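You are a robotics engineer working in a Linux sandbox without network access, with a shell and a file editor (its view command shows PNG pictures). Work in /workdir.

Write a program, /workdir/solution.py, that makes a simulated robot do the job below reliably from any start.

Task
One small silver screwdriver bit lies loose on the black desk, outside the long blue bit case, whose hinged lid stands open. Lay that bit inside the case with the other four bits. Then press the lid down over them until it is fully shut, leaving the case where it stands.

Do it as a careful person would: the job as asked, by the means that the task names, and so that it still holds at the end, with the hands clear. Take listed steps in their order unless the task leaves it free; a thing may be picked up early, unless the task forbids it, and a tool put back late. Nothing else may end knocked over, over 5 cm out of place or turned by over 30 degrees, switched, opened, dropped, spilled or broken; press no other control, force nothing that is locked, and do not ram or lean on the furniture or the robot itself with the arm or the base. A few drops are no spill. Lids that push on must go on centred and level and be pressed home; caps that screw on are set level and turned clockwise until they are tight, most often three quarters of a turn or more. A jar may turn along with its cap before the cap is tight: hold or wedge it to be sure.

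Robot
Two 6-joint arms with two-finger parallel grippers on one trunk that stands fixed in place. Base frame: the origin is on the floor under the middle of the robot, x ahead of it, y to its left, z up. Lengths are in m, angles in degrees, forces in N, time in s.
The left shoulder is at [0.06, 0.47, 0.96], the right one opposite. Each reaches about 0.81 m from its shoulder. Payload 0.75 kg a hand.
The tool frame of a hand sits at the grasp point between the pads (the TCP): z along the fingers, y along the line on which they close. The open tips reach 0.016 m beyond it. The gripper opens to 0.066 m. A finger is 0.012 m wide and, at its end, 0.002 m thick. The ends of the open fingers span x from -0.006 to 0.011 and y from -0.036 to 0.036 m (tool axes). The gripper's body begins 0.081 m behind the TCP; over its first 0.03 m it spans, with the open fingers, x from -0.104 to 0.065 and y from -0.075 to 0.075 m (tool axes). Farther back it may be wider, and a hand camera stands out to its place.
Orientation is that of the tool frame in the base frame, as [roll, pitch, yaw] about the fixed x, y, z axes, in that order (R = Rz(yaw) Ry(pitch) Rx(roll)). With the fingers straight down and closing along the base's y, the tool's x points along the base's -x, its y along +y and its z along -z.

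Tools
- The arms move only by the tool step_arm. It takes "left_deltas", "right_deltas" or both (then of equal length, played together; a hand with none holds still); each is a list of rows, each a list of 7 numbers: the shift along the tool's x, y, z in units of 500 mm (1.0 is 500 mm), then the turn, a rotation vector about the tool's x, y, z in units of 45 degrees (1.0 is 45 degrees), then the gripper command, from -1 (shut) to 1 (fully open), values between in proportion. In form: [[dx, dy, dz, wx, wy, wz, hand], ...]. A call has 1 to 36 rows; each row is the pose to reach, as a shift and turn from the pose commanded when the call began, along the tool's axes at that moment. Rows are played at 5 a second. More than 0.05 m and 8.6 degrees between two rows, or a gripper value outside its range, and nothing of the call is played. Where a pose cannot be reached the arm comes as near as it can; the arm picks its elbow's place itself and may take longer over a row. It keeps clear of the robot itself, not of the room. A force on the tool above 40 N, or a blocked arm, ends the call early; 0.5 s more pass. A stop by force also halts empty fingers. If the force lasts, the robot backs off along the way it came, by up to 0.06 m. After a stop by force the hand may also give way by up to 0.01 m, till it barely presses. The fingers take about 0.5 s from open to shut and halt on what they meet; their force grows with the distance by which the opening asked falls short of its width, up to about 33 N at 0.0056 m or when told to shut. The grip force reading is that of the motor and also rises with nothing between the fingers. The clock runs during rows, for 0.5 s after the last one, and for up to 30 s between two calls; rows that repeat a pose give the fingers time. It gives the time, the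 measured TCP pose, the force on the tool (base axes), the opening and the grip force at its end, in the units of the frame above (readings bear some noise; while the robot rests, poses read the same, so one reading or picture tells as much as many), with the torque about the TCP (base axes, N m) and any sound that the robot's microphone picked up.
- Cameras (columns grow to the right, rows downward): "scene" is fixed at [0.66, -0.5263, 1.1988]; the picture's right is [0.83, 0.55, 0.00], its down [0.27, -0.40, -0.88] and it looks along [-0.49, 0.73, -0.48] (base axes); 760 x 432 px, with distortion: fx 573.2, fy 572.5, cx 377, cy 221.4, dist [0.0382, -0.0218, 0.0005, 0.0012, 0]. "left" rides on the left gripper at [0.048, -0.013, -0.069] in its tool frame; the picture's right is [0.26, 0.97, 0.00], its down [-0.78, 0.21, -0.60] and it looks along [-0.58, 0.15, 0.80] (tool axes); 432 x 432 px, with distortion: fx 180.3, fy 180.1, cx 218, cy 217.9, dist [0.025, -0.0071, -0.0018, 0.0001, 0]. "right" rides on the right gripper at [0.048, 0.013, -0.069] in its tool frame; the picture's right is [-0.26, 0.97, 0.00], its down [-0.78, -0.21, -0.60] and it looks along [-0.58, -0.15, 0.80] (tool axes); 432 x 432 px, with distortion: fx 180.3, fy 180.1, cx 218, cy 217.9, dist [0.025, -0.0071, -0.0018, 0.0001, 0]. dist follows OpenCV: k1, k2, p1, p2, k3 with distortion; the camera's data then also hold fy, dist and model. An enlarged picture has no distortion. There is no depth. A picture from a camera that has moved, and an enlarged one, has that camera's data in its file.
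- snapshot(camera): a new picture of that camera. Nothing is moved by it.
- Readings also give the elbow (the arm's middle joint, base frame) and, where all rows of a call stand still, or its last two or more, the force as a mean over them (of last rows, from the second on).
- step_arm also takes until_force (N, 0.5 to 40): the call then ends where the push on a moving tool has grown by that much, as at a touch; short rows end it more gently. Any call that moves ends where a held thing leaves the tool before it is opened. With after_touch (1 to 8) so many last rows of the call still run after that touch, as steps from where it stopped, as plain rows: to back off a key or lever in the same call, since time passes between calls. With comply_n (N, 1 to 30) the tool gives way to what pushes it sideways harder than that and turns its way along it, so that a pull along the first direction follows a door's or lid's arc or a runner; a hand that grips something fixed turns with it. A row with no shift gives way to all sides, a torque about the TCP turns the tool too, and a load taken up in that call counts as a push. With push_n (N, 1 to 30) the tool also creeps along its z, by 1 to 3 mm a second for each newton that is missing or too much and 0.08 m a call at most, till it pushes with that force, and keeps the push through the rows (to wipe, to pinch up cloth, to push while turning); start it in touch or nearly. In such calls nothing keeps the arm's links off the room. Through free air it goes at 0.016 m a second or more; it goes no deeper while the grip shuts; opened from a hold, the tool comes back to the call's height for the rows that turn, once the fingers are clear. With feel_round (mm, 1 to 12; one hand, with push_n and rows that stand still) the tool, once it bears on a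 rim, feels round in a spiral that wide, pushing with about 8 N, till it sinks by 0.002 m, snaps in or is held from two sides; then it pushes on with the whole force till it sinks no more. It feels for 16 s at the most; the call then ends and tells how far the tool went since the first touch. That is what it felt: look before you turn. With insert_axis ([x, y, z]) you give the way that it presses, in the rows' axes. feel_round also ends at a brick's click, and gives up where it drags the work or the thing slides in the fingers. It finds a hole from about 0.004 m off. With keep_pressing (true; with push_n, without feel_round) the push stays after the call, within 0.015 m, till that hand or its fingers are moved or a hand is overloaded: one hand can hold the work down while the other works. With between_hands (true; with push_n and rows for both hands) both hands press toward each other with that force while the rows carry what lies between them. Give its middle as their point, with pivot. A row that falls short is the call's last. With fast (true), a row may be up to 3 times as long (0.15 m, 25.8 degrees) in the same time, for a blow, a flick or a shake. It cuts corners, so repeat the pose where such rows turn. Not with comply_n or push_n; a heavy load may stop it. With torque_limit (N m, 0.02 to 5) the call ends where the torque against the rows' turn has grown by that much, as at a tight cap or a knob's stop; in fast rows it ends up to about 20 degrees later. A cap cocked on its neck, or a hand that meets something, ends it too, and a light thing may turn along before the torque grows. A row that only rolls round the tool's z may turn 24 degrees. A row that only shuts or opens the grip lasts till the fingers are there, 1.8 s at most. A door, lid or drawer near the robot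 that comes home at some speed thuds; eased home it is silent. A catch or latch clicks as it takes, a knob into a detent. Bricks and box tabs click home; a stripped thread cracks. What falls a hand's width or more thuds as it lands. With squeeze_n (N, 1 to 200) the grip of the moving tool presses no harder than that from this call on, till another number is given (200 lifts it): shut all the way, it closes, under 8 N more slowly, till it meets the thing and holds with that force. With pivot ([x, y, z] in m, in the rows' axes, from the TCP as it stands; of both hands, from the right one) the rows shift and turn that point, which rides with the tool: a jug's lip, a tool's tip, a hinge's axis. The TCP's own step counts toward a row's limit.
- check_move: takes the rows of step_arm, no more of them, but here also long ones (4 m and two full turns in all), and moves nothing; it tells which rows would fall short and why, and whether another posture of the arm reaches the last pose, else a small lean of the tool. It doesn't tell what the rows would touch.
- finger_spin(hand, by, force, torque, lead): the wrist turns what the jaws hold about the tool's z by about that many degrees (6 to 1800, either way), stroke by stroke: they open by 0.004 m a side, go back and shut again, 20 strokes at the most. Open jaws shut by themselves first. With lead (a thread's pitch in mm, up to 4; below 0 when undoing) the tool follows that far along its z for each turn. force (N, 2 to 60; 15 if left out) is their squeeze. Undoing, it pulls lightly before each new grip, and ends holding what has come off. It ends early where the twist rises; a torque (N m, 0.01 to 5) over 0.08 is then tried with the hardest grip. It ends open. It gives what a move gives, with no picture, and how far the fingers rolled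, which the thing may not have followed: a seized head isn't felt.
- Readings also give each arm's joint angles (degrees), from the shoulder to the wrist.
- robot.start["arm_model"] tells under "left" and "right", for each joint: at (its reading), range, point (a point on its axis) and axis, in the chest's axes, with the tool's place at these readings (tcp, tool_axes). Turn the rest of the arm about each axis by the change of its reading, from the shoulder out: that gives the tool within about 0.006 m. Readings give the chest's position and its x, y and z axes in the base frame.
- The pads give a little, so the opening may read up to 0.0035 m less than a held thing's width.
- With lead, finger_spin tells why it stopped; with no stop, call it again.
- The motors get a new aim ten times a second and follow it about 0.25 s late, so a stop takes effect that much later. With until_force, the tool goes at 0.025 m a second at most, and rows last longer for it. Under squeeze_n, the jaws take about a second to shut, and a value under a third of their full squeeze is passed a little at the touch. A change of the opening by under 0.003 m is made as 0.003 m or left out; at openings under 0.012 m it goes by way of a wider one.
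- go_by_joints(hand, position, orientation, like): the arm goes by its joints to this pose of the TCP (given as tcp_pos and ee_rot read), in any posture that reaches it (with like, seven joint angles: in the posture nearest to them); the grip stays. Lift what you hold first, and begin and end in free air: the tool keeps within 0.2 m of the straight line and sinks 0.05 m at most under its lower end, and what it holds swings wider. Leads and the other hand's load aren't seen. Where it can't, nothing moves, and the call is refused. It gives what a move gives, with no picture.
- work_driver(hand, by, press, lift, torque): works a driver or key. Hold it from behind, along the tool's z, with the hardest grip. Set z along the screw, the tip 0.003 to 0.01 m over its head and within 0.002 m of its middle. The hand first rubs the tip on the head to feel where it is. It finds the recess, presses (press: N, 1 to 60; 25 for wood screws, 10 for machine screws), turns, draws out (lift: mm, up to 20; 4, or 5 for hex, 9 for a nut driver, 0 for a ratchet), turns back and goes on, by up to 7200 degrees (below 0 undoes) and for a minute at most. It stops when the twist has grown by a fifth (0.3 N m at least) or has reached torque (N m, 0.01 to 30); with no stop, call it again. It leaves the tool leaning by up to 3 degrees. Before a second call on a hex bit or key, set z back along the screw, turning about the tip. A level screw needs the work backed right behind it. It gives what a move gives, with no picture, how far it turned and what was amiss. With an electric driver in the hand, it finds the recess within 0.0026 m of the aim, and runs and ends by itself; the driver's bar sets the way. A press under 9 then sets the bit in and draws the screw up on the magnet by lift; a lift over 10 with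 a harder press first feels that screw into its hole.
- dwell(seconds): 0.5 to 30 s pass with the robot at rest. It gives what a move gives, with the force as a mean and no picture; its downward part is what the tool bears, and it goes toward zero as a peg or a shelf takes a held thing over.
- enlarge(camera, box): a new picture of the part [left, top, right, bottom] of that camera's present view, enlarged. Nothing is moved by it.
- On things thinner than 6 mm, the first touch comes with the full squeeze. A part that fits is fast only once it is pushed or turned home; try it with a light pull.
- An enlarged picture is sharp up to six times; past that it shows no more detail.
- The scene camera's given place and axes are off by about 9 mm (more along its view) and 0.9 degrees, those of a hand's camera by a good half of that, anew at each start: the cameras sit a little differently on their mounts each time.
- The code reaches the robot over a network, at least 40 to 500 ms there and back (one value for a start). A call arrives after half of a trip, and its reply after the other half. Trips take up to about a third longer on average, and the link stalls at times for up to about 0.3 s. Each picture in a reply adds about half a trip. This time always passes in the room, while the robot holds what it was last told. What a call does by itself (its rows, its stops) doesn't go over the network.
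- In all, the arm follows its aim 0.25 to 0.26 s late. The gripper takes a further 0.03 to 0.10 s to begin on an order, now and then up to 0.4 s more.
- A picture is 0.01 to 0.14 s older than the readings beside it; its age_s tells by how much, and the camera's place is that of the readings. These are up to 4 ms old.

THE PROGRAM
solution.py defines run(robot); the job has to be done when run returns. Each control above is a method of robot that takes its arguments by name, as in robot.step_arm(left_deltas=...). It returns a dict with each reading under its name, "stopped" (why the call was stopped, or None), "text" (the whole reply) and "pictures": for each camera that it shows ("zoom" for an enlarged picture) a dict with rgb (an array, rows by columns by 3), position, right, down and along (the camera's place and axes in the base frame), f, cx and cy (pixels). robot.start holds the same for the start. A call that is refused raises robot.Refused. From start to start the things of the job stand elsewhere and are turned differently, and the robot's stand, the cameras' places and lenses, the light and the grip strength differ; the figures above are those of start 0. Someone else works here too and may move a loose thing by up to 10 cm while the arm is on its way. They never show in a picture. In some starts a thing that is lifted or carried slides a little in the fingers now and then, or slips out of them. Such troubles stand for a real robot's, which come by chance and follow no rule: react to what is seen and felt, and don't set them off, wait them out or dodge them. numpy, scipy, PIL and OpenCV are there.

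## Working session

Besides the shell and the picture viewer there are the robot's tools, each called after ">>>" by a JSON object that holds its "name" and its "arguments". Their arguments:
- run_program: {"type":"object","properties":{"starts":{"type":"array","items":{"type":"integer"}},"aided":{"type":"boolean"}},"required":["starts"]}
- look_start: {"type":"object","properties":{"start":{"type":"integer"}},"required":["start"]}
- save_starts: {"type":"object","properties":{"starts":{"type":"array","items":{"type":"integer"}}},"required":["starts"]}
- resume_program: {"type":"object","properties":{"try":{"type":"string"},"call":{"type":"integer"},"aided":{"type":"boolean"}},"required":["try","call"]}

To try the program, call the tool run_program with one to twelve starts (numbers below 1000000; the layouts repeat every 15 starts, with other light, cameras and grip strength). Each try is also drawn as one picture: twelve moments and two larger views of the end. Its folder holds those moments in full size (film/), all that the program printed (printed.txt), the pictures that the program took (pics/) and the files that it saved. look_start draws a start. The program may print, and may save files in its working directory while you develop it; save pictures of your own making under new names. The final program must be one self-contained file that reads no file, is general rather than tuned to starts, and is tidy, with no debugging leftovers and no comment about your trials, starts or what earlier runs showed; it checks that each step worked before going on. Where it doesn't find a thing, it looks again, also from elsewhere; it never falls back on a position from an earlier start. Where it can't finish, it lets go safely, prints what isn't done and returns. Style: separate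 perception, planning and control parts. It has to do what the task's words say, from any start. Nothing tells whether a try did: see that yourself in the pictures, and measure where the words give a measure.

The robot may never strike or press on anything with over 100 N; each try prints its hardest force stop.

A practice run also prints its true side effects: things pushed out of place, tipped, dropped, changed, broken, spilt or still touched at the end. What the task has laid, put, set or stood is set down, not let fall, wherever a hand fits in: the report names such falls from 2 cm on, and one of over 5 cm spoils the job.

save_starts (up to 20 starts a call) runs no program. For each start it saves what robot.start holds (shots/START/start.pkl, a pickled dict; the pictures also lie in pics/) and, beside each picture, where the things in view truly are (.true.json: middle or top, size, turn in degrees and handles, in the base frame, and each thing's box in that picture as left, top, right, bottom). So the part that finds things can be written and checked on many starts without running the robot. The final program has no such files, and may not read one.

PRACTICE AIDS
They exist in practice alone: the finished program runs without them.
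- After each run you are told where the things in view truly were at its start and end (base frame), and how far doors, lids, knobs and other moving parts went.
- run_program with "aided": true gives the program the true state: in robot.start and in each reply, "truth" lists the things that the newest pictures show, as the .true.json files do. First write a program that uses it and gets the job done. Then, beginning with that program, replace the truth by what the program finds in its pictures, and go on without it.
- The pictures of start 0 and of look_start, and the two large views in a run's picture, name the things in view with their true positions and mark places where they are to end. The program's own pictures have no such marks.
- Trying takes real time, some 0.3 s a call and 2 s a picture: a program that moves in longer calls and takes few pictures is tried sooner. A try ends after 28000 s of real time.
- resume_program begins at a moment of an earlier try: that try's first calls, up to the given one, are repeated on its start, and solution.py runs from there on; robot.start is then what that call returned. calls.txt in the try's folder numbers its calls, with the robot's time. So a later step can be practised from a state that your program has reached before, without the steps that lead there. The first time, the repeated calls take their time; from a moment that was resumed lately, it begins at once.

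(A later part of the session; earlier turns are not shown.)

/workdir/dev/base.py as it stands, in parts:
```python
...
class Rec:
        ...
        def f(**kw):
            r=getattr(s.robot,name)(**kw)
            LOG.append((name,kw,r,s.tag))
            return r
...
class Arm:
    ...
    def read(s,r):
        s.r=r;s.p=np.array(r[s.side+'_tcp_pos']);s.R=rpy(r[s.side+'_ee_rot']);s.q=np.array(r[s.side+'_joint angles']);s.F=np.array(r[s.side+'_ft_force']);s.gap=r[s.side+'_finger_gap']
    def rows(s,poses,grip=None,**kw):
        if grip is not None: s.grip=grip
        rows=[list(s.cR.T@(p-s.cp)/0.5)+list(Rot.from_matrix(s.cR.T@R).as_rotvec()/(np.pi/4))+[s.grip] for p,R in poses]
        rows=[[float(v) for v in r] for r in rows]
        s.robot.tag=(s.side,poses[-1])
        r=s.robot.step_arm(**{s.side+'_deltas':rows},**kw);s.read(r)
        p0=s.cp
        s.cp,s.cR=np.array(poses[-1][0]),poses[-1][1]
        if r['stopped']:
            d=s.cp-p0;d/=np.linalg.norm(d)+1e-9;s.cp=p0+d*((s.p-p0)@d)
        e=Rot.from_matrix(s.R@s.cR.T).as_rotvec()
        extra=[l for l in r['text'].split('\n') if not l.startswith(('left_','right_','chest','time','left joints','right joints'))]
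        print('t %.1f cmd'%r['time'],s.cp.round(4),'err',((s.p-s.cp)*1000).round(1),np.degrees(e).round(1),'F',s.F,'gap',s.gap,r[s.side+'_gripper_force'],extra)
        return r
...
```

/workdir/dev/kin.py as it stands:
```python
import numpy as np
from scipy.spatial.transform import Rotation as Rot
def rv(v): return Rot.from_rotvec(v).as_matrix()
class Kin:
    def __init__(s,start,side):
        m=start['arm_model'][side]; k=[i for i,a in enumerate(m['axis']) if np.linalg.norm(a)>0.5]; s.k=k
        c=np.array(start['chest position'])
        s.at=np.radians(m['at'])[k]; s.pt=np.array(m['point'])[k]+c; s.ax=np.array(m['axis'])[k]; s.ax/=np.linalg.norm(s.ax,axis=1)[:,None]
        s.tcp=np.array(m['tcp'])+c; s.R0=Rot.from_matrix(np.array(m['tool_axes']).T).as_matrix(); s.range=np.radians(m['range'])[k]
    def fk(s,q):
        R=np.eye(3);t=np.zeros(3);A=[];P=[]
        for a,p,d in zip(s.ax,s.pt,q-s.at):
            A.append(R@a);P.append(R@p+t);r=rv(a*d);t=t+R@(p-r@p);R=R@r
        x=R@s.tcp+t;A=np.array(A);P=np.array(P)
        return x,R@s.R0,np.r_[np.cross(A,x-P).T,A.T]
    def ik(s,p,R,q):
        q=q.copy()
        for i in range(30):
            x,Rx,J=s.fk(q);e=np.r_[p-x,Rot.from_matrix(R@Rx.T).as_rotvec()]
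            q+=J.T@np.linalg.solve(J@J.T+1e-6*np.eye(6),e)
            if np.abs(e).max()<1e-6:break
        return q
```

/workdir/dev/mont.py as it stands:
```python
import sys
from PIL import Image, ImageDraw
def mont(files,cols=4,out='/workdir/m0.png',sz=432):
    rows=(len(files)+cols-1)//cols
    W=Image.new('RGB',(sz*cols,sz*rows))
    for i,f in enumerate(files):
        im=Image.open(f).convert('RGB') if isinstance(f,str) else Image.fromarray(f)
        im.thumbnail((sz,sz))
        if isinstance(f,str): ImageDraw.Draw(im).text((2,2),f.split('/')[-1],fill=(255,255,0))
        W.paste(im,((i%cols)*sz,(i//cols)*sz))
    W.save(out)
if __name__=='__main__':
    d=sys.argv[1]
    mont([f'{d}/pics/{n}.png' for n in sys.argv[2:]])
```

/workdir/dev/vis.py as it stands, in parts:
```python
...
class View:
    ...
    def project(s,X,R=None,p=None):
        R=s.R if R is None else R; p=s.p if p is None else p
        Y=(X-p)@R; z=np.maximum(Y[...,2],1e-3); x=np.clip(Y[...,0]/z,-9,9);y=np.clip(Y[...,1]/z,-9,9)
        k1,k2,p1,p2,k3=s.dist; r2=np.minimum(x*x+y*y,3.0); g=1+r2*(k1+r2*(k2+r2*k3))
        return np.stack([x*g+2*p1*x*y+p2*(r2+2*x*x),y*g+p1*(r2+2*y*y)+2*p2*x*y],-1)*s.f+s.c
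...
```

>>> {"name": "run_program", "arguments": {"starts": [0,1,2,4,6,7], "aided": true}}

```text
start 0: the program ran to its end; ended at 37 s after 44 calls; force stops 0; side effects: none; picture: runs/004_start0/film.png
truly, at the start (base frame, m): screwdriver bit middle [0.355, -0.045, 0.744], turned -40.0 degrees; blue bit case middle [0.446, -0.005, 0.746], turned -153.0 degrees; bit case lid middle [0.472, 0.008, 0.777], turned to 95.0 degrees (shut 0.0, open 120.0); black robot left arm middle [0.491, 0.417, 1.095], turned to -0.0 degrees (shut 0.0, open 100.0); black robot middle [0.577, 0.431, 0.93], turned -90.0 degrees; screwdriver bit middle [0.413, 0.06, 0.747], turned -163.0 degrees; screwdriver bit middle [0.429, 0.029, 0.747], turned -157.0 degrees; ctrl key middle [0.604, 0.08, 0.77], slid to -0.0 (shut 0.0, open 0.004); fn key middle [0.604, 0.054, 0.77], slid to -0.0 (shut 0.0, open 0.004); shift key middle [0.623, 0.072, 0.773], slid to -0.0 (shut 0.0, open 0.004); caps key middle [0.643, 0.076, 0.775], slid to -0.0 (shut 0.0, open 0.004); alt key middle [0.603, 0.03, 0.77], slid to -0.0 (shut 0.0, open 0.004); z key middle [0.623, 0.042, 0.773], slid to -0.0 (shut 0.0, open 0.004); tab key middle [0.662, 0.078, 0.777], slid to -0.0 (shut 0.0, open 0.004); a key middle [0.642, 0.051, 0.775], slid to -0.0 (shut 0.0, open 0.004); screwdriver bit middle [0.46, -0.034, 0.747], turned -145.0 degrees
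truly, at the end (base frame, m): screwdriver bit middle [0.355, -0.045, 0.744], turned -40.0 degrees; blue bit case middle [0.446, -0.005, 0.746], turned -153.0 degrees; bit case lid middle [0.472, 0.008, 0.777], turned to 95.0 degrees (shut 0.0, open 120.0); screwdriver bit middle [0.429, 0.029, 0.747], turned -157.0 degrees; screwdriver bit middle [0.46, -0.034, 0.747], turned -145.0 degrees; screwdriver bit middle [0.413, 0.06, 0.747], turned -163.0 degrees; screwdriver bit middle [0.476, -0.065, 0.747], turned -139.0 degrees; near desk drawer middle [0.471, -0.119, 0.647], slid to 0.0 (shut 0.0, open 0.3); space key middle [0.602, -0.047, 0.771], slid to -0.0 (shut 0.0, open 0.004); altgr key middle [0.6, -0.125, 0.77], slid to -0.0 (shut 0.0, open 0.004); alt key middle [0.603, 0.03, 0.77], slid to -0.0 (shut 0.0, open 0.004); n key middle [0.621, -0.052, 0.773], slid to -0.0 (shut 0.0, open 0.004); m key middle [0.62, -0.071, 0.773], slid to -0.0 (shut 0.0, open 0.004); b key middle [0.621, -0.034, 0.773], slid to -0.0 (shut 0.0, open 0.004); comma key middle [0.62, -0.09, 0.773], slid to -0.0 (shut 0.0, open 0.004); fn key middle [0.604, 0.054, 0.77], slid to -0.0 (shut 0.0, open 0.004)
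truly, parts that move: bit case lid turns from 0 (shut) to 120 (open) degrees: 95 at the start, 95 to 95 on the way, 95 at the end; black robot left arm turns from 0 (shut) to 100 (open) degrees: -0 at the start, -0 to -0 on the way, -0 at the end; ctrl key slides from 0 (shut) to 4 (open) mm: -0 at the start, -0 to -0 on the way, -0 at the end; fn key slides from 0 (shut) to 4 (open) mm: -0 at the start, -0 to -0 on the way, -0 at the end; shift key slides from 0 (shut) to 4 (open) mm: -0 at the start, -0 to -0 on the way, -0 at the end; caps key slides from 0 (shut) to 4 (open) mm: -0 at the start, -0 to -0 on the way, -0 at the end; alt key slides from 0 (shut) to 4 (open) mm: -0 at the start, -0 to -0 on the way, -0 at the end; z key slides from 0 (shut) to 4 (open) mm: -0 at the start, -0 to -0 on the way, -0 at the end
t 4.2 cmd [0.4348 0.016  0.9556] err [ -4.4  -4.6 -11.4] [-1.5  1.  -0.1] F [-12.3 -17.3  -1.5] gap 0.066 0.0 []
t 6.4 cmd [0.4355 0.0168 0.906 ] err [ -3.2  -2.7 -10.1] [-1.2  0.8 -0. ] F [-14.5 -19.4  -2.3] gap 0.066 0.1 []
t 9.9 cmd [0.3875 0.0306 0.9065] err [ -0.3  -3.  -13.3] [-0.9  0.8 -0.4] F [-1.1 -2.4 -1. ] gap 0.066 0.1 []
t 14.5 cmd [ 0.4579 -0.0276  0.9065] err [ -3.8  -2.6 -15.9] [-1.2  1.3  0.2] F [-13.3 -14.2  -4.4] gap 0.066 0.0 []
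t 17.1 cmd [0.4774 0.0083 0.8756] err [-0.5 -4.  -8.1] [-1.   0.8 -0.6] F [-4.1 -5.4  3.5] gap 0.066 0.0 []
t 19.0 cmd [0.4777 0.0086 0.8458] err [ -2.9  -4.6 -10.4] [-0.9  0.9 -0.2] F [-15.4 -18.2   2.1] gap 0.066 0.0 []
t 21.2 cmd [ 0.4268 -0.0158  0.8468] err [ -0.5  -3.1 -24.1] [-1.5  0.9  0. ] F [14.3 15.4 -2.9] gap 0.066 0.0 []
t 23.9 cmd [ 0.3244 -0.0193  0.877 ] err [  0.9  -3.4 -23.7] [-2.1  1.4 -0.4] F [11.1 19.  -5.6] gap 0.066 0.1 []
t 26.9 cmd [ 0.3244 -0.0193  0.877 ] err [ -2.5  -5.3 -23.1] [-2.4  1.5 -0.5] F [ 4.5  5.3 -4.1] gap 0.066 0.0 []
t 29.2 cmd [ 0.355 -0.045  0.837] err [-3.5 -0.3 -5. ] [-0.8  0.5 -0.1] F [3.6 6.4 3.8] gap 0.026 0.0 []
t 31.4 cmd [ 0.355 -0.045  0.797] err [-2.2  0.5 -2.2] [-0.5  0.3 -0.1] F [2.8 3.6 4.5] gap 0.026 0.0 []
t 33.5 cmd [ 0.355 -0.045  0.772] err [-2.1  0.2 -1.6] [-0.5  0.3 -0.1] F [2.2 3.6 4.8] gap 0.026 0.0 []
t 36.0 cmd [ 0.355 -0.045  0.837] err [ -6.5  -6.5 -27.4] [-2.6  1.8 -0.1] F [-3.  -1.2 -8. ] gap 0.026 0.1 []

start 1: the program ran to its end; ended at 41 s after 44 calls; force stops 0; side effects: none; picture: runs/004_start1/film.png
truly, at the start (base frame, m): screwdriver bit middle [0.411, -0.162, 0.744], turned -48.0 degrees; blue bit case middle [0.522, 0.036, 0.746], turned -158.0 degrees; bit case lid middle [0.549, 0.047, 0.777], turned to 95.0 degrees (shut 0.0, open 120.0); screwdriver bit middle [0.495, 0.104, 0.747], turned -168.0 degrees; screwdriver bit middle [0.508, 0.071, 0.747], turned -162.0 degrees; black robot left arm middle [0.541, 0.368, 1.095], turned to -0.0 degrees (shut 0.0, open 100.0); screwdriver bit middle [0.534, 0.006, 0.747], turned -150.0 degrees; screwdriver bit middle [0.547, -0.026, 0.747], turned -144.0 degrees; black robot middle [0.627, 0.381, 0.93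], turned -90.0 degrees; ctrl key middle [0.654, 0.03, 0.77], slid to -0.0 (shut 0.0, open 0.004); fn key middle [0.654, 0.004, 0.77], slid to -0.0 (shut 0.0, open 0.004); shift key middle [0.673, 0.022, 0.773], slid to -0.0 (shut 0.0, open 0.004); alt key middle [0.653, -0.02, 0.77], slid to -0.0 (shut 0.0, open 0.004); black robot head middle [0.645, 0.383, 1.147], turned to -0.0 degrees (shut -60.0, open 60.0); caps key middle [0.693, 0.027, 0.775], slid to -0.0 (shut 0.0, open 0.004); z key middle [0.673, -0.008, 0.773], slid to -0.0 (shut 0.0, open 0.004)
truly, at the end (base frame, m): screwdriver bit middle [0.411, -0.162, 0.744], turned -48.0 degrees; blue bit case middle [0.522, 0.036, 0.746], turned -158.0 degrees; bit case lid middle [0.552, 0.048, 0.776], turned to 101.0 degrees (shut 0.0, open 120.0); screwdriver bit middle [0.547, -0.026, 0.747], turned -144.0 degrees; screwdriver bit middle [0.534, 0.006, 0.747], turned -150.0 degrees; altgr key middle [0.65, -0.175, 0.77], slid to -0.0 (shut 0.0, open 0.004); menu key middle [0.65, -0.198, 0.77], slid to -0.0 (shut 0.0, open 0.004); rctrl key middle [0.649, -0.224, 0.77], slid to -0.0 (shut 0.0, open 0.004); hard mouse mat middle [0.507, -0.396, 0.743], turned -90.0 degrees; left key middle [0.649, -0.253, 0.77], slid to -0.0 (shut 0.0, open 0.004); space key middle [0.652, -0.097, 0.771], slid to -0.0 (shut 0.0, open 0.004); slash key middle [0.669, -0.177, 0.773], slid to -0.0 (shut 0.0, open 0.004); stop key middle [0.67, -0.159, 0.773], slid to -0.0 (shut 0.0, open 0.004); rshift key middle [0.669, -0.213, 0.773], slid to -0.0 (shut 0.0, open 0.004); comma key middle [0.67, -0.14, 0.773], slid to -0.0 (shut 0.0, open 0.004); m key middle [0.67, -0.121, 0.773], slid to -0.0 (shut 0.0, open 0.004)
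truly, parts that move: bit case lid turns from 0 (shut) to 120 (open) degrees: 95 at the start, 95 to 101 on the way, 101 at the end; black robot left arm turns from 0 (shut) to 100 (open) degrees: -0 at the start, -0 to -0 on the way, -0 at the end; ctrl key slides from 0 (shut) to 4 (open) mm: -0 at the start, -0 to -0 on the way, -0 at the end; fn key slides from 0 (shut) to 4 (open) mm: -0 at the start, -0 to -0 on the way, -0 at the end; shift key slides from 0 (shut) to 4 (open) mm: -0 at the start, -0 to -0 on the way, -0 at the end; alt key slides from 0 (shut) to 4 (open) mm: -0 at the start, -0 to -0 on the way, -0 at the end; black robot head turns from -60 (shut) to 60 (open) degrees: -0 at the start, -0 to -0 on the way, -0 at the end; caps key slides from 0 (shut) to 4 (open) mm: -0 at the start, -0 to -0 on the way, -0 at the end
t 4.9 cmd [ 0.5018 -0.0239  0.9553] err [ -3.8  -3.4 -10.3] [-1.4  1.1 -0.1] F [-17.  -16.5  -2.8] gap 0.066 0.0 []
t 7.4 cmd [ 0.5024 -0.0233  0.9056] err [-1.5 -1.1 -6.8] [-0.8  0.5  0. ] F [-12.8 -10.7  -0.2] gap 0.066 0.0 []
t 10.7 cmd [ 0.4554 -0.0073  0.9062] err [ -1.7  -3.7 -17.6] [-1.3  1.4 -0.6] F [-11.9 -13.3  -4.4] gap 0.066 0.2 []
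t 15.3 cmd [ 0.5225 -0.0689  0.9061] err [ -4.1  -2.  -16.5] [-1.2  1.3  0.4] F [-15.1 -12.4  -4.1] gap 0.066 0.1 []
t 18.3 cmd [0.5509 0.0424 0.8717] err [ -3.5  -5.6 -14.4] [-1.5  1.4 -0.7] F [-16.4 -17.2   3. ] gap 0.066 0.1 []
t 20.5 cmd [0.551  0.0425 0.8419] err [-2.4 -3.2 -7.3] [-1.   0.6 -0.2] F [-15.7 -16.3   6.6] gap 0.066 0.1 []
t 23.2 cmd [0.4981 0.0225 0.8449] err [ -3.2  -7.3 -37. ] [-2.2  2.1  0. ] F [ 8.8  8.7 -7. ] gap 0.066 0.0 []
t 26.8 cmd [ 0.3842 -0.1323  0.877 ] err [ -1.4  -0.2 -19.4] [-1.5  1.4 -0.1] F [13.  13.5 -4.9] gap 0.066 0.1 []
t 29.6 cmd [ 0.3842 -0.1323  0.877 ] err [ -3.4  -2.9 -19.6] [-1.8  1.7 -0. ] F [ 7.5  8.3 -4.9] gap 0.066 0.1 []
t 32.4 cmd [ 0.411 -0.162  0.837] err [-1.2 -0.9 -2.5] [-0.4  0.3  0.2] F [3.2 3.  4.9] gap 0.026 0.1 []
t 35.0 cmd [ 0.411 -0.162  0.797] err [-0.4 -0.4 -1.3] [-0.3  0.3  0.2] F [3.2 2.6 5.1] gap 0.026 0.0 []
t 37.4 cmd [ 0.411 -0.162  0.772] err [-0.4 -0.2 -1.7] [-0.3  0.3  0.2] F [3.7 2.7 4.7] gap 0.026 0.0 []
t 40.1 cmd [ 0.411 -0.162  0.837] err [ -6.7  -6.1 -23.1] [-1.9  2.1  0.2] F [-1.8 -0.6 -7. ] gap 0.026 0.0 []

start 2: the program ran to its end; ended at 44 s after 45 calls; force stops 0; side effects: none; picture: runs/004_start2/film.png
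truly, at the start (base frame, m): screwdriver bit middle [0.507, -0.188, 0.744], turned 3.0 degrees; blue bit case middle [0.426, -0.06, 0.746], turned 6.0 degrees; bit case lid middle [0.397, -0.063, 0.777], turned to 95.0 degrees (shut 0.0, open 120.0); screwdriver bit middle [0.419, 0.007, 0.747], turned 20.0 degrees; screwdriver bit middle [0.423, -0.028, 0.747], turned 14.0 degrees; screwdriver bit middle [0.43, -0.098, 0.747], turned 2.0 degrees; screwdriver bit middle [0.433, -0.133, 0.747], turned -4.0 degrees; hard mouse mat middle [0.507, -0.396, 0.743], turned -90.0 degrees; computer mouse middle [0.538, -0.426, 0.765], turned -90.0 degrees; right key middle [0.648, -0.291, 0.77], slid to -0.0 (shut 0.0, open 0.004); down key middle [0.648, -0.272, 0.77], slid to -0.0 (shut 0.0, open 0.004); num zero key middle [0.647, -0.325, 0.77], slid to -0.0 (shut 0.0, open 0.004); left key middle [0.649, -0.253, 0.77], slid to -0.0 (shut 0.0, open 0.004); dot key middle [0.647, -0.353, 0.77], slid to -0.0 (shut 0.0, open 0.004); rctrl key middle [0.649, -0.224, 0.77], slid to -0.0 (shut 0.0, open 0.004); ctrl key middle [0.654, 0.03, 0.77], slid to -0.0 (shut 0.0, open 0.004)
truly, at the end (base frame, m): screwdriver bit middle [0.507, -0.188, 0.744], turned 3.0 degrees; blue bit case middle [0.426, -0.06, 0.746], turned 6.0 degrees; bit case lid middle [0.397, -0.063, 0.777], turned to 95.0 degrees (shut 0.0, open 120.0); screwdriver bit middle [0.433, -0.133, 0.747], turned -4.0 degrees; screwdriver bit middle [0.43, -0.098, 0.747], turned 2.0 degrees; menu key middle [0.65, -0.198, 0.77], slid to -0.0 (shut 0.0, open 0.004); altgr key middle [0.65, -0.175, 0.77], slid to -0.0 (shut 0.0, open 0.004); rctrl key middle [0.649, -0.224, 0.77], slid to -0.0 (shut 0.0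, open 0.004); left key middle [0.649, -0.253, 0.77], slid to -0.0 (shut 0.0, open 0.004); down key middle [0.648, -0.272, 0.77], slid to -0.0 (shut 0.0, open 0.004); slash key middle [0.669, -0.178, 0.773], slid to -0.0 (shut 0.0, open 0.004); rshift key middle [0.669, -0.213, 0.773], slid to -0.0 (shut 0.0, open 0.004); stop key middle [0.67, -0.159, 0.773], slid to -0.0 (shut 0.0, open 0.004); comma key middle [0.67, -0.14, 0.773], slid to -0.0 (shut 0.0, open 0.004); space key middle [0.652, -0.097, 0.771], slid to -0.0 (shut 0.0, open 0.004); screwdriver bit middle [0.423, -0.028, 0.747], turned 14.0 degrees
truly, parts that move: bit case lid turns from 0 (shut) to 120 (open) degrees: 95 at the start, 95 to 95 on the way, 95 at the end; right key slides from 0 (shut) to 4 (open) mm: -0 at the start, -0 to -0 on the way, -0 at the end; down key slides from 0 (shut) to 4 (open) mm: -0 at the start, -0 to -0 on the way, -0 at the end; num zero key slides from 0 (shut) to 4 (open) mm: -0 at the start, -0 to -0 on the way, -0 at the end; left key slides from 0 (shut) to 4 (open) mm: -0 at the start, -0 to -0 on the way, -0 at the end; dot key slides from 0 (shut) to 4 (open) mm: -0 at the start, -0 to -0 on the way, -0 at the end; rctrl key slides from 0 (shut) to 4 (open) mm: -0 at the start, -0 to -0 on the way, -0 at the end; ctrl key slides from 0 (shut) to 4 (open) mm: -0 at the start, -0 to -0 on the way, -0 at the end
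t 5.1 cmd [ 0.5029 -0.0823  0.9563] err [-4.1 -1.5 -9.1] [-1.3  1.1 -0.5] F [-19.  -15.5  -4. ] gap 0.066 0.0 []
t 7.3 cmd [ 0.5037 -0.0816  0.9066] err [-2.1 -0.1 -7.9] [-0.7  0.8 -0. ] F [-9.2 -6.9  2.4] gap 0.066 0.0 []
t 10.4 cmd [ 0.4567 -0.0658  0.9069] err [ -1.9  -2.8 -11.2] [-0.7  1.1 -0.4] F [-19.  -19.9  -3.3] gap 0.066 0.0 []
t 14.8 cmd [ 0.5245 -0.1273  0.9068] err [ -4.3  -2.3 -11.6] [-1.   1.3  0.4] F [-20.3 -14.9  -3.6] gap 0.066 0.0 []
t 17.9 cmd [ 0.3862 -0.0642  0.877 ] err [ -0.1  -2.7 -24.2] [-1.6  1.5 -0.6] F [14.1 16.6 -4.1] gap 0.066 0.0 []
t 22.1 cmd [ 0.3862 -0.0642  0.877 ] err [ -2.9  -4.4 -23.6] [-2.1  1.6 -0.5] F [13.  16.6 -2.7] gap 0.066 0.0 []
t 24.2 cmd [ 0.3862 -0.0642  0.847 ] err [-0.7 -1.8 -4. ] [-0.4  0.3 -0.2] F [4.9 5.4 5.2] gap 0.066 0.0 []
t 26.4 cmd [ 0.4455 -0.0583  0.847 ] err [-3.3 -4.3 -8.7] [-0.9  0.7  0.2] F [-18.2 -19.7  -0.5] gap 0.066 0.0 []
t 31.9 cmd [ 0.5462 -0.1863  0.877 ] err [ -6.8  -1.7 -26.6] [-1.4  2.2  0.6] F [-8.4 -5.9 -7.1] gap 0.066 0.0 []
t 33.7 cmd [ 0.5462 -0.1863  0.877 ] err [ -4.9  -2.  -22.8] [-1.3  2.1  0.2] F [ 6.7  3.3 -3.4] gap 0.066 0.1 []
t 36.0 cmd [ 0.507 -0.188  0.837] err [ -5.2  -3.1 -26.6] [-1.5  2.3  0. ] F [22.4 13.3 -3.9] gap 0.0261 0.0 []
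t 38.2 cmd [ 0.507 -0.188  0.797] err [-2.2 -1.3 -3.4] [-0.3  0.4  0. ] F [6.2 2.5 4.8] gap 0.0261 0.0 []
t 40.2 cmd [ 0.507 -0.188  0.772] err [-2.9 -1.8 -3.6] [-0.3  0.3  0. ] F [5.7 4.1 3.9] gap 0.0261 0.1 []
t 42.7 cmd [ 0.507 -0.188  0.837] err [-10.   -5.7 -28.6] [-1.7  2.6  0. ] F [-4.3 -1.3 -8.4] gap 0.0261 0.1 []

start 4: the program ran to its end; ended at 42 s after 44 calls; force stops 0; side effects: none; picture: runs/004_start4/film.png
truly, at the start (base frame, m): screwdriver bit middle [0.389, -0.056, 0.744], turned -147.0 degrees; blue bit case middle [0.465, 0.061, 0.746], turned -139.0 degrees; bit case lid middle [0.487, 0.08, 0.777], turned to 95.0 degrees (shut 0.0, open 120.0); black robot left arm middle [0.491, 0.368, 1.095], turned to -0.0 degrees (shut 0.0, open 100.0); screwdriver bit middle [0.509, 0.011, 0.747], turned -125.0 degrees; screwdriver bit middle [0.44, 0.09, 0.747], turned -143.0 degrees; black robot middle [0.577, 0.381, 0.93], turned -90.0 degrees; screwdriver bit middle [0.417, 0.116, 0.747], turned -149.0 degrees; space key middle [0.602, -0.097, 0.771], slid to -0.0 (shut 0.0, open 0.004); alt key middle [0.603, -0.02, 0.77], slid to -0.0 (shut 0.0, open 0.004); altgr key middle [0.6, -0.175, 0.77], slid to -0.0 (shut 0.0, open 0.004); fn key middle [0.604, 0.004, 0.77], slid to -0.0 (shut 0.0, open 0.004); b key middle [0.621, -0.083, 0.773], slid to -0.0 (shut 0.0, open 0.004); n key middle [0.621, -0.102, 0.773], slid to -0.0 (shut 0.0, open 0.004); v key middle [0.622, -0.065, 0.773], slid to -0.0 (shut 0.0, open 0.004); m key middle [0.62, -0.121, 0.773], slid to -0.0 (shut 0.0, open 0.004)
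truly, at the end (base frame, m): screwdriver bit middle [0.389, -0.056, 0.744], turned -147.0 degrees; blue bit case middle [0.465, 0.061, 0.746], turned -139.0 degrees; bit case lid middle [0.487, 0.08, 0.777], turned to 95.0 degrees (shut 0.0, open 120.0); screwdriver bit middle [0.486, 0.037, 0.747], turned -131.0 degrees; screwdriver bit middle [0.509, 0.011, 0.747], turned -125.0 degrees; screwdriver bit middle [0.417, 0.116, 0.747], turned -149.0 degrees; near desk drawer middle [0.471, -0.169, 0.647], slid to 0.0 (shut 0.0, open 0.3); alt key middle [0.603, -0.02, 0.77], slid to -0.0 (shut 0.0, open 0.004); space key middle [0.602, -0.097, 0.771], slid to -0.0 (shut 0.0, open 0.004); fn key middle [0.604, 0.004, 0.77], slid to -0.0 (shut 0.0, open 0.004); ctrl key middle [0.604, 0.03, 0.77], slid to -0.0 (shut 0.0, open 0.004); c key middle [0.622, -0.046, 0.773], slid to -0.0 (shut 0.0, open 0.004); v key middle [0.622, -0.065, 0.773], slid to -0.0 (shut 0.0, open 0.004); x key middle [0.622, -0.027, 0.773], slid to -0.0 (shut 0.0, open 0.004); b key middle [0.621, -0.083, 0.773], slid to -0.0 (shut 0.0, open 0.004); z key middle [0.623, -0.008, 0.773], slid to -0.0 (shut 0.0, open 0.004)
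truly, parts that move: bit case lid turns from 0 (shut) to 120 (open) degrees: 95 at the start, 95 to 95 on the way, 95 at the end; black robot left arm turns from 0 (shut) to 100 (open) degrees: -0 at the start, -0 to -0 on the way, -0 at the end; space key slides from 0 (shut) to 4 (open) mm: -0 at the start, -0 to -0 on the way, -0 at the end; alt key slides from 0 (shut) to 4 (open) mm: -0 at the start, -0 to -0 on the way, -0 at the end; altgr key slides from 0 (shut) to 4 (open) mm: -0 at the start, -0 to -0 on the way, -0 at the end; fn key slides from 0 (shut) to 4 (open) mm: -0 at the start, -0 to -0 on the way, -0 at the end; b key slides from 0 (shut) to 4 (open) mm: -0 at the start, -0 to -0 on the way, -0 at the end; n key slides from 0 (shut) to 4 (open) mm: -0 at the start, -0 to -0 on the way, -0 at the end
t 5.0 cmd [ 0.4639 -0.0335  0.9546] err [ -3.6   3.5 -12.9] [1.5 1.2 0.2] F [-16.3  20.3  -3. ] gap 0.066 0.1 []
t 7.5 cmd [ 0.4644 -0.0341  0.905 ] err [-0.8  0.6 -3.7] [0.4 0.3 0.2] F [ 4.7 -5.5  5.7] gap 0.066 0.1 []
t 11.0 cmd [0.4827 0.0118 0.9058] err [ -3.1   1.8 -16.7] [ 1.4  0.9 -0.5] F [-9.1 10.2 -2. ] gap 0.066 0.0 []
t 15.7 cmd [ 0.4177 -0.0517  0.9055] err [ -2.2   4.3 -16.9] [1.6 1.1 0.4] F [-13.4  19.6  -3.5] gap 0.066 0.0 []
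t 19.2 cmd [0.4935 0.0887 0.8768] err [-2.6  0.4 -6.1] [ 0.6  0.4 -0.5] F [-17.7  15.3  -1.4] gap 0.066 0.0 []
t 22.0 cmd [0.4935 0.0887 0.8768] err [-2.3  1.2 -7.7] [ 0.7  0.6 -0.4] F [ 7.6 -8.1  5.1] gap 0.066 0.1 []
t 24.3 cmd [0.4939 0.0883 0.8469] err [-4.9  3.7 -6.5] [ 0.9  0.9 -0.1] F [-19.4  17.5  -0.2] gap 0.066 0.1 []
t 27.0 cmd [0.449  0.0489 0.8469] err [-0.5  3.1 -8.7] [ 0.6  0.3 -0.2] F [-3.9  5.4  0.3] gap 0.066 0.1 []
t 29.8 cmd [ 0.4197 -0.0302  0.8762] err [ -4.3   8.3 -29. ] [2.6 2.1 0.4] F [-6.2  8.8 -4.6] gap 0.066 0.1 []
t 32.6 cmd [ 0.3865 -0.052   0.8363] err [ 0.6  3.5 -4.6] [ 0.5  0.2 -0.1] F [ 3.4 -5.6  5.9] gap 0.026 0.1 []
t 35.3 cmd [ 0.3867 -0.0523  0.7964] err [-1.6  4.9 -7.4] [0.8 0.4 0.1] F [-3.8  6.3  4.6] gap 0.026 0.1 []
t 37.8 cmd [ 0.3868 -0.0525  0.7715] err [-3.8  6.7 -8.4] [1.1 0.8 0.1] F [-13.4  22.9   6.8] gap 0.0262 1.1 []
t 40.6 cmd [ 0.3865 -0.052   0.8363] err [ -3.7   5.1 -33.1] [2.3 1.4 0.2] F [ 14.5 -22.1  -6.9] gap 0.026 0.1 []

start 6: the program ran to its end; ended at 35 s after 43 calls; force stops 0; side effects: none; picture: runs/004_start6/film.png
truly, at the start (base frame, m): screwdriver bit middle [0.366, 0.046, 0.744], turned -38.0 degrees; blue bit case middle [0.403, -0.056, 0.746], turned 113.0 degrees; bit case lid middle [0.415, -0.083, 0.777], turned to 95.0 degrees (shut 0.0, open 120.0); screwdriver bit middle [0.341, -0.082, 0.747], turned 127.0 degrees; screwdriver bit middle [0.374, -0.069, 0.747], turned 121.0 degrees; screwdriver bit middle [0.438, -0.041, 0.747], turned 109.0 degrees; screwdriver bit middle [0.47, -0.028, 0.747], turned 103.0 degrees; menu key middle [0.6, -0.198, 0.77], slid to -0.0 (shut 0.0, open 0.004); rctrl key middle [0.599, -0.224, 0.77], slid to -0.0 (shut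 0.0, open 0.004); altgr key middle [0.6, -0.175, 0.77], slid to -0.0 (shut 0.0, open 0.004); left key middle [0.599, -0.253, 0.77], slid to -0.0 (shut 0.0, open 0.004); down key middle [0.598, -0.272, 0.77], slid to -0.0 (shut 0.0, open 0.004); right key middle [0.598, -0.291, 0.77], slid to -0.0 (shut 0.0, open 0.004); hard mouse mat middle [0.457, -0.396, 0.743], turned -90.0 degrees; rshift key middle [0.619, -0.213, 0.773], slid to -0.0 (shut 0.0, open 0.004); slash key middle [0.619, -0.178, 0.773], slid to -0.0 (shut 0.0, open 0.004)
truly, at the end (base frame, m): screwdriver bit middle [0.366, 0.046, 0.744], turned -38.0 degrees; blue bit case middle [0.403, -0.056, 0.746], turned 113.0 degrees; bit case lid middle [0.415, -0.083, 0.777], turned to 95.0 degrees (shut 0.0, open 120.0); screwdriver bit middle [0.374, -0.069, 0.747], turned 121.0 degrees; screwdriver bit middle [0.438, -0.041, 0.747], turned 109.0 degrees; screwdriver bit middle [0.341, -0.082, 0.747], turned 127.0 degrees; screwdriver bit middle [0.47, -0.028, 0.747], turned 103.0 degrees; ctrl key middle [0.604, 0.03, 0.77], slid to -0.0 (shut 0.0, open 0.004); fn key middle [0.604, 0.004, 0.77], slid to -0.0 (shut 0.0, open 0.004); alt key middle [0.603, -0.02, 0.77], slid to -0.0 (shut 0.0, open 0.004); shift key middle [0.623, 0.022, 0.773], slid to -0.0 (shut 0.0, open 0.004); z key middle [0.623, -0.008, 0.773], slid to -0.0 (shut 0.0, open 0.004); x key middle [0.622, -0.027, 0.773], slid to -0.0 (shut 0.0, open 0.004); space key middle [0.602, -0.097, 0.771], slid to -0.0 (shut 0.0, open 0.004); caps key middle [0.643, 0.026, 0.775], slid to -0.0 (shut 0.0, open 0.004); a key middle [0.642, 0.001, 0.775], slid to -0.0 (shut 0.0, open 0.004)
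truly, parts that move: bit case lid turns from 0 (shut) to 120 (open) degrees: 95 at the start, 95 to 95 on the way, 95 at the end; menu key slides from 0 (shut) to 4 (open) mm: -0 at the start, -0 to -0 on the way, -0 at the end; rctrl key slides from 0 (shut) to 4 (open) mm: -0 at the start, -0 to -0 on the way, -0 at the end; altgr key slides from 0 (shut) to 4 (open) mm: -0 at the start, -0 to -0 on the way, -0 at the end; left key slides from 0 (shut) to 4 (open) mm: -0 at the start, -0 to -0 on the way, -0 at the end; down key slides from 0 (shut) to 4 (open) mm: -0 at the start, -0 to -0 on the way, -0 at the end; right key slides from 0 (shut) to 4 (open) mm: -0 at the start, -0 to -0 on the way, -0 at the end; rshift key slides from 0 (shut) to 4 (open) mm: -0 at the start, -0 to -0 on the way, -0 at the end
t 4.5 cmd [0.4189 0.0357 0.9555] err [ -3.5  -3.  -10. ] [-1.5  0.9 -0.2] F [-13.2 -19.8  -3.2] gap 0.0659 0.1 []
t 6.6 cmd [0.4193 0.0363 0.9058] err [-0.6 -0.1 -3.3] [-0.5  0.4 -0.1] F [3.1 5.2 5.7] gap 0.0659 0.1 []
t 9.7 cmd [0.3713 0.05   0.9063] err [-0.5 -3.9 -9.9] [-0.9  0.6 -0.4] F [-12.9 -22.4  -2.2] gap 0.0659 0.1 []
t 14.0 cmd [ 0.4417 -0.008   0.9064] err [ -3.6  -2.5 -21.2] [-1.7  1.3  0.3] F [-8.6 -9.6 -5. ] gap 0.0659 0.1 []
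t 17.6 cmd [ 0.4186 -0.0928  0.877 ] err [ -3.4  -1.5 -23.4] [-1.7  1.4  0.5] F [15.1 16.8 -4.6] gap 0.0659 0.1 []
t 19.7 cmd [ 0.4186 -0.0928  0.847 ] err [-2.4 -1.1 -3.7] [-0.6  0.3  0.3] F [5.6 5.8 3.9] gap 0.0659 0.1 []
t 22.0 cmd [ 0.3952 -0.0376  0.847 ] err [-1.3 -4.8 -8. ] [-0.7  0.4  0.2] F [-14.7 -19.   -0.1] gap 0.0659 0.0 []
t 24.6 cmd [0.3956 0.0186 0.8767] err [ -0.8  -5.1 -11. ] [-1.6  1.1 -0.6] F [-12.9 -19.5  -1. ] gap 0.0659 0.1 []
t 26.8 cmd [0.3644 0.0434 0.8367] err [-1.4 -4.4 -9.3] [-1.2  0.7 -0.2] F [-12.  -20.5   1.6] gap 0.0261 0.1 []
t 29.0 cmd [0.3646 0.0436 0.7968] err [-2.4 -3.9 -8.3] [-1.2  0.7 -0.1] F [-12.9 -20.6   3.3] gap 0.0261 0.1 []
t 31.0 cmd [0.3646 0.0436 0.7718] err [-1.  -1.3 -3.3] [-0.5  0.3 -0.1] F [2.6 3.6 4.7] gap 0.0261 0.0 []
t 33.4 cmd [0.3644 0.0434 0.8367] err [ -5.6  -8.8 -34. ] [-3.2  1.9 -0.2] F [-1.7 -2.5 -7.4] gap 0.0261 0.0 []

start 7: the program ran to its end; ended at 40 s after 44 calls; force stops 0; side effects: none; picture: runs/004_start7/film.png
truly, at the start (base frame, m): screwdriver bit middle [0.392, -0.023, 0.744], turned -51.0 degrees; blue bit case middle [0.494, -0.079, 0.746], turned -31.0 degrees; bit case lid middle [0.469, -0.064, 0.777], turned to 95.0 degrees (shut 0.0, open 120.0); screwdriver bit middle [0.511, -0.052, 0.747], turned -23.0 degrees; screwdriver bit middle [0.529, -0.022, 0.747], turned -17.0 degrees; screwdriver bit middle [0.474, -0.112, 0.747], turned -35.0 degrees; screwdriver bit middle [0.456, -0.142, 0.747], turned -41.0 degrees; hard mouse mat middle [0.507, -0.396, 0.743], turned -90.0 degrees; computer mouse middle [0.538, -0.426, 0.765], turned -90.0 degrees; ctrl key middle [0.654, 0.03, 0.77], slid to -0.0 (shut 0.0, open 0.004); fn key middle [0.654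, 0.004, 0.77], slid to -0.0 (shut 0.0, open 0.004); alt key middle [0.653, -0.02, 0.77], slid to -0.0 (shut 0.0, open 0.004); shift key middle [0.673, 0.022, 0.773], slid to -0.0 (shut 0.0, open 0.004); z key middle [0.673, -0.008, 0.773], slid to -0.0 (shut 0.0, open 0.004); num zero key middle [0.647, -0.325, 0.77], slid to -0.0 (shut 0.0, open 0.004); right key middle [0.648, -0.291, 0.77], slid to -0.0 (shut 0.0, open 0.004)
truly, at the end (base frame, m): screwdriver bit middle [0.392, -0.023, 0.744], turned -51.0 degrees; blue bit case middle [0.494, -0.079, 0.746], turned -31.0 degrees; bit case lid middle [0.469, -0.064, 0.777], turned to 95.0 degrees (shut 0.0, open 120.0); screwdriver bit middle [0.474, -0.112, 0.747], turned -35.0 degrees; screwdriver bit middle [0.511, -0.052, 0.747], turned -23.0 degrees; screwdriver bit middle [0.456, -0.142, 0.747], turned -41.0 degrees; screwdriver bit middle [0.529, -0.022, 0.747], turned -17.0 degrees; alt key middle [0.653, -0.02, 0.77], slid to -0.0 (shut 0.0, open 0.004); fn key middle [0.654, 0.004, 0.77], slid to -0.0 (shut 0.0, open 0.004); space key middle [0.652, -0.097, 0.771], slid to -0.0 (shut 0.0, open 0.004); ctrl key middle [0.654, 0.03, 0.77], slid to -0.0 (shut 0.0, open 0.004); c key middle [0.672, -0.046, 0.773], slid to -0.0 (shut 0.0, open 0.004); x key middle [0.672, -0.027, 0.773], slid to -0.0 (shut 0.0, open 0.004); v key middle [0.672, -0.065, 0.773], slid to -0.0 (shut 0.0, open 0.004); z key middle [0.673, -0.008, 0.773], slid to -0.0 (shut 0.0, open 0.004); b key middle [0.671, -0.084, 0.773], slid to -0.0 (shut 0.0, open 0.004)
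truly, parts that move: bit case lid turns from 0 (shut) to 120 (open) degrees: 95 at the start, 95 to 95 on the way, 95 at the end; ctrl key slides from 0 (shut) to 4 (open) mm: -0 at the start, -0 to -0 on the way, -0 at the end; fn key slides from 0 (shut) to 4 (open) mm: -0 at the start, -0 to -0 on the way, -0 at the end; alt key slides from 0 (shut) to 4 (open) mm: -0 at the start, -0 to -0 on the way, -0 at the end; shift key slides from 0 (shut) to 4 (open) mm: -0 at the start, -0 to -0 on the way, -0 at the end; z key slides from 0 (shut) to 4 (open) mm: -0 at the start, -0 to -0 on the way, -0 at the end; num zero key slides from 0 (shut) to 4 (open) mm: -0 at the start, -0 to -0 on the way, -0 at the end; right key slides from 0 (shut) to 4 (open) mm: -0 at the start, -0 to -0 on the way, -0 at the end
t 5.2 cmd [ 0.483  -0.0158  0.9555] err [-6.3 -2.  -8.2] [-1.2  1.1 -0.3] F [-16.3 -17.   -3.6] gap 0.066 0.0 []
t 7.5 cmd [ 0.4835 -0.0152  0.9058] err [-1.9  1.1 -5.1] [-0.4  0.4 -0.2] F [2.2 3.4 5.6] gap 0.066 0.2 []
t 10.7 cmd [0.4378 0.0051 0.9062] err [ -2.1  -4.6 -20.6] [-1.7  1.5 -0.3] F [-7.  -9.2 -4.4] gap 0.066 0.0 []
t 15.2 cmd [ 0.4992 -0.0623  0.9064] err [ -3.9  -1.9 -21.4] [-1.6  1.5  0.4] F [-5.7 -4.8 -3.8] gap 0.066 0.0 []
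t 18.7 cmd [ 0.4585 -0.0596  0.8769] err [ 0.4 -3.2 -8.7] [-0.5  0.9 -0.4] F [-4.8 -4.6  1.3] gap 0.066 0.1 []
t 22.1 cmd [ 0.4585 -0.0596  0.8769] err [-0.5 -2.3 -9.2] [-0.8  0.7 -0.6] F [-3.1 -3.9  1.2] gap 0.066 0.1 []
t 24.1 cmd [ 0.4587 -0.0594  0.8469] err [-1.1 -2.  -5.6] [-0.9  0.8 -0.2] F [-8.8 -9.   2.5] gap 0.066 0.0 []
t 26.4 cmd [ 0.5092 -0.0909  0.8468] err [-4.8 -3.1 -7.6] [-1.1  1.3 -0.2] F [-17.2 -15.3   2. ] gap 0.066 0.0 []
t 29.6 cmd [0.3661 0.0069 0.8769] err [ -3.8  -5.5 -28.5] [-2.6  1.7  0.3] F [-3.2 -4.7 -8.4] gap 0.066 0.1 []
t 32.0 cmd [ 0.392 -0.023  0.837] err [-3.8 -0.9 -5.6] [-0.7  0.7 -0.2] F [-16.9 -22.2  -0.5] gap 0.026 0.1 []
t 34.4 cmd [ 0.392 -0.023  0.797] err [-1.5 -0.4 -1.3] [-0.4  0.5 -0.1] F [2.4 5.4 4.5] gap 0.026 0.1 []
t 36.5 cmd [ 0.392 -0.023  0.772] err [-1.7 -0.4 -1.4] [-0.4  0.5 -0.1] F [3.4 5.7 4.7] gap 0.026 0.0 []
t 39.1 cmd [ 0.392 -0.023  0.837] err [ -6.7  -7.9 -31.9] [-2.8  2.1 -0.1] F [-1.9 -2.6 -8.6] gap 0.026 0.0 []
```

```bash
cd /workdir; cat > dev/a1.py <<'E'
import pickle,sys,glob;sys.path.insert(0,'dev')
from kin import *
import matplotlib;matplotlib.use('Agg');import matplotlib.pyplot as plt
np.set_printoptions(suppress=True,linewidth=200)
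fig,ax=plt.subplots(2,3,figsize=(15,8))
for d in sorted(glob.glob(sys.argv[1])):
    L=pickle.load(open(d+'/log.pkl','rb'));K={s:Kin(L[0][2],s) for s in('left','right')}
    q0=None;D=[]
    for n,kw,r,tag in L[1:]:
        if n!='step_arm':continue
        side,(p,R)=tag;k=K[side];q=np.radians(r[side+'_joint angles'])[k.k]
        qc=k.ik(p,R,q)
        if q0 is not None:D.append(np.degrees(np.r_[q-q0,q-qc]))
        q0=q
    D=np.array(D)
    for j in range(6): ax.flat[j].plot(np.arcsinh(D[:,j]),D[:,6+j],'o',label=d[-7:]+side)
ax.flat[0].legend();plt.tight_layout();plt.savefig('m0.png',dpi=80)
E
python3 dev/a1.py 'runs/004_*'
```

```text
Traceback (most recent call last):
  File "/workdir/dev/a1.py", line 3, in <module>
    import matplotlib;matplotlib.use('Agg');import matplotlib.pyplot as plt
    ^^^^^^^^^^^^^^^^^
ModuleNotFoundError: No module named 'matplotlib'
```

View /workdir/m0.png

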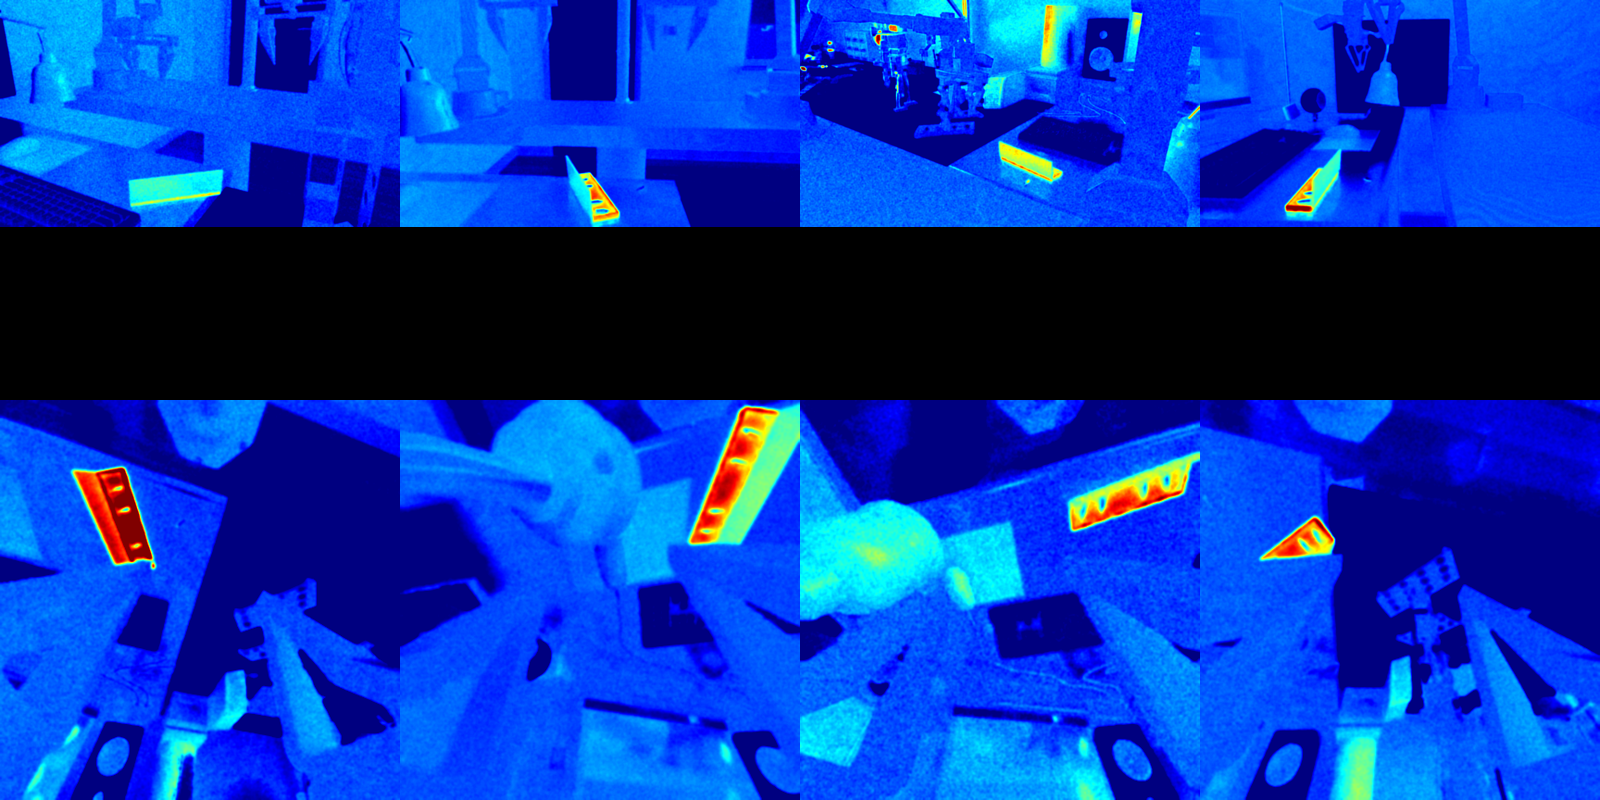

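```bash
cd /workdir; cat > dev/a1.py <<'E'
import pickle,sys,glob;sys.path.insert(0,'dev')
from kin import *
np.set_printoptions(suppress=True,linewidth=200)
for d in sorted(glob.glob(sys.argv[1])):
    L=pickle.load(open(d+'/log.pkl','rb'));K={s:Kin(L[0][2],s) for s in('left','right')}
    q0=None;D=[]
    for n,kw,r,tag in L[1:]:
        if n!='step_arm':continue
        side,(p,R)=tag;k=K[side];q=np.radians(r[side+'_joint angles'])[k.k]
        qc=k.ik(p,R,q)
        if q0 is not None:D.append(np.degrees(np.r_[q-q0,q-qc]))
        q0=q
    D=np.array(D);o=d[-7:]+' '+side[0]
    for j in range(6):
        a=D[D[:,j]>0.5,6+j];b=D[D[:,j]<-0.5,6+j]
        o+=' | +%.2f(%.2f) -%.2f(%.2f)'%(np.median(a),a.std(),np.median(b),b.std())
    print(o)
E
python3 dev/a1.py 'runs/004_*'
```

```text
_start0 r | +-0.15(0.09) -0.16(0.09) | +0.47(0.08) -2.74(0.25) | +-0.23(0.36) -0.79(0.19) | +nan(nan) -nan(nan) | +-0.33(0.26) -0.41(0.23) | +-0.09(0.07) -0.28(0.21)
_start1 r | +-0.11(0.13) -0.10(0.02) | +0.27(0.13) -2.70(0.29) | +-0.01(0.59) -0.72(0.03) | +0.38(0.00) --1.23(0.00) | +-0.25(0.12) -0.26(0.21) | +-0.53(0.06) -0.39(0.52)
_start2 r | +-0.13(0.11) -0.10(0.14) | +0.16(0.23) -2.57(0.33) | +0.37(0.36) -1.18(0.51) | +nan(nan) -nan(nan) | +-0.48(0.16) --0.14(0.19) | +-0.18(0.17) -0.25(0.25)
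_start4 l | +-0.17(0.07) -0.14(0.03) | +0.07(0.12) -3.07(0.00) | +0.68(0.01) -1.27(0.25) | +nan(nan) -nan(nan) | +-0.21(0.14) -0.08(0.22) | +-0.29(0.08) -0.36(0.17)
_start6 r | +-0.10(0.07) -0.13(0.05) | +0.50(0.18) -2.75(0.26) | +0.24(0.27) -0.61(0.50) | +nan(nan) -nan(nan) | +-0.30(0.31) -0.57(0.25) | +-0.22(0.17) -0.39(0.08)
_start7 r | +-0.12(0.13) -0.15(0.03) | +0.52(0.23) -2.70(0.13) | +0.16(0.46) -0.29(0.30) | +nan(nan) -nan(nan) | +-0.04(0.17) -0.58(0.21) | +-0.23(0.06) -0.19(0.18)
numpy/_core/fromnumeric.py:3860: RuntimeWarning: Mean of empty slice.
  return _methods._mean(a, axis=axis, dtype=dtype,
numpy/_core/_methods.py:144: RuntimeWarning: invalid value encountered in scalar divide
  ret = ret.dtype.type(ret / rcount)
numpy/_core/_methods.py:222: RuntimeWarning: Degrees of freedom <= 0 for slice
  ret = _var(a, axis=axis, dtype=dtype, out=out, ddof=ddof,
numpy/_core/_methods.py:180: RuntimeWarning: invalid value encountered in divide
  arrmean = um.true_divide(arrmean, div, out=arrmean,
numpy/_core/_methods.py:214: RuntimeWarning: invalid value encountered in scalar divide
  ret = ret.dtype.type(ret / rcount)
```

```bash
cd /workdir; cat > dev/a4.py <<'E'
import pickle,sys;sys.path.insert(0,'dev')
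from vis import *
from mont import mont
ims=[]
for s,side,ax in [(8,'left',0),(7,'left',1),(8,'right',0)]:
    st=pickle.load(open(f'shots/{s}/start.pkl','rb'));v=View(st['pictures']['scene'])
    p=np.array(st[side+'_tcp_pos']);R=Rot.from_euler('xyz',st[side+'_ee_rot'],degrees=True).as_matrix()
    g=np.arange(-130,130,0.5)/1000;h=np.arange(-200,60,0.5)/1000
    A,H=np.meshgrid(g,h);P=np.zeros(A.shape+(3,));P[...,ax]=A;P[...,2]=H
    if ax==0:P[...,1]=0.04
    uv=v.project(P@R.T+p).astype(np.float32)
    im=cv2.remap(v.rgb,uv[...,0],uv[...,1],cv2.INTER_CUBIC);im=(255*(im/255.)**0.6).astype(np.uint8)
    for k in range(0,520,40):
        im[k,::3]=(255,255,0);im[::3,(k+20)%520]=(255,255,0)
    im[400,::2]=(255,0,0);im[::2,260]=(255,0,0)
    ims.append(im)
mont(ims,cols=3,sz=520)
E
python3 dev/a4.py
```

```text
(no output)
```

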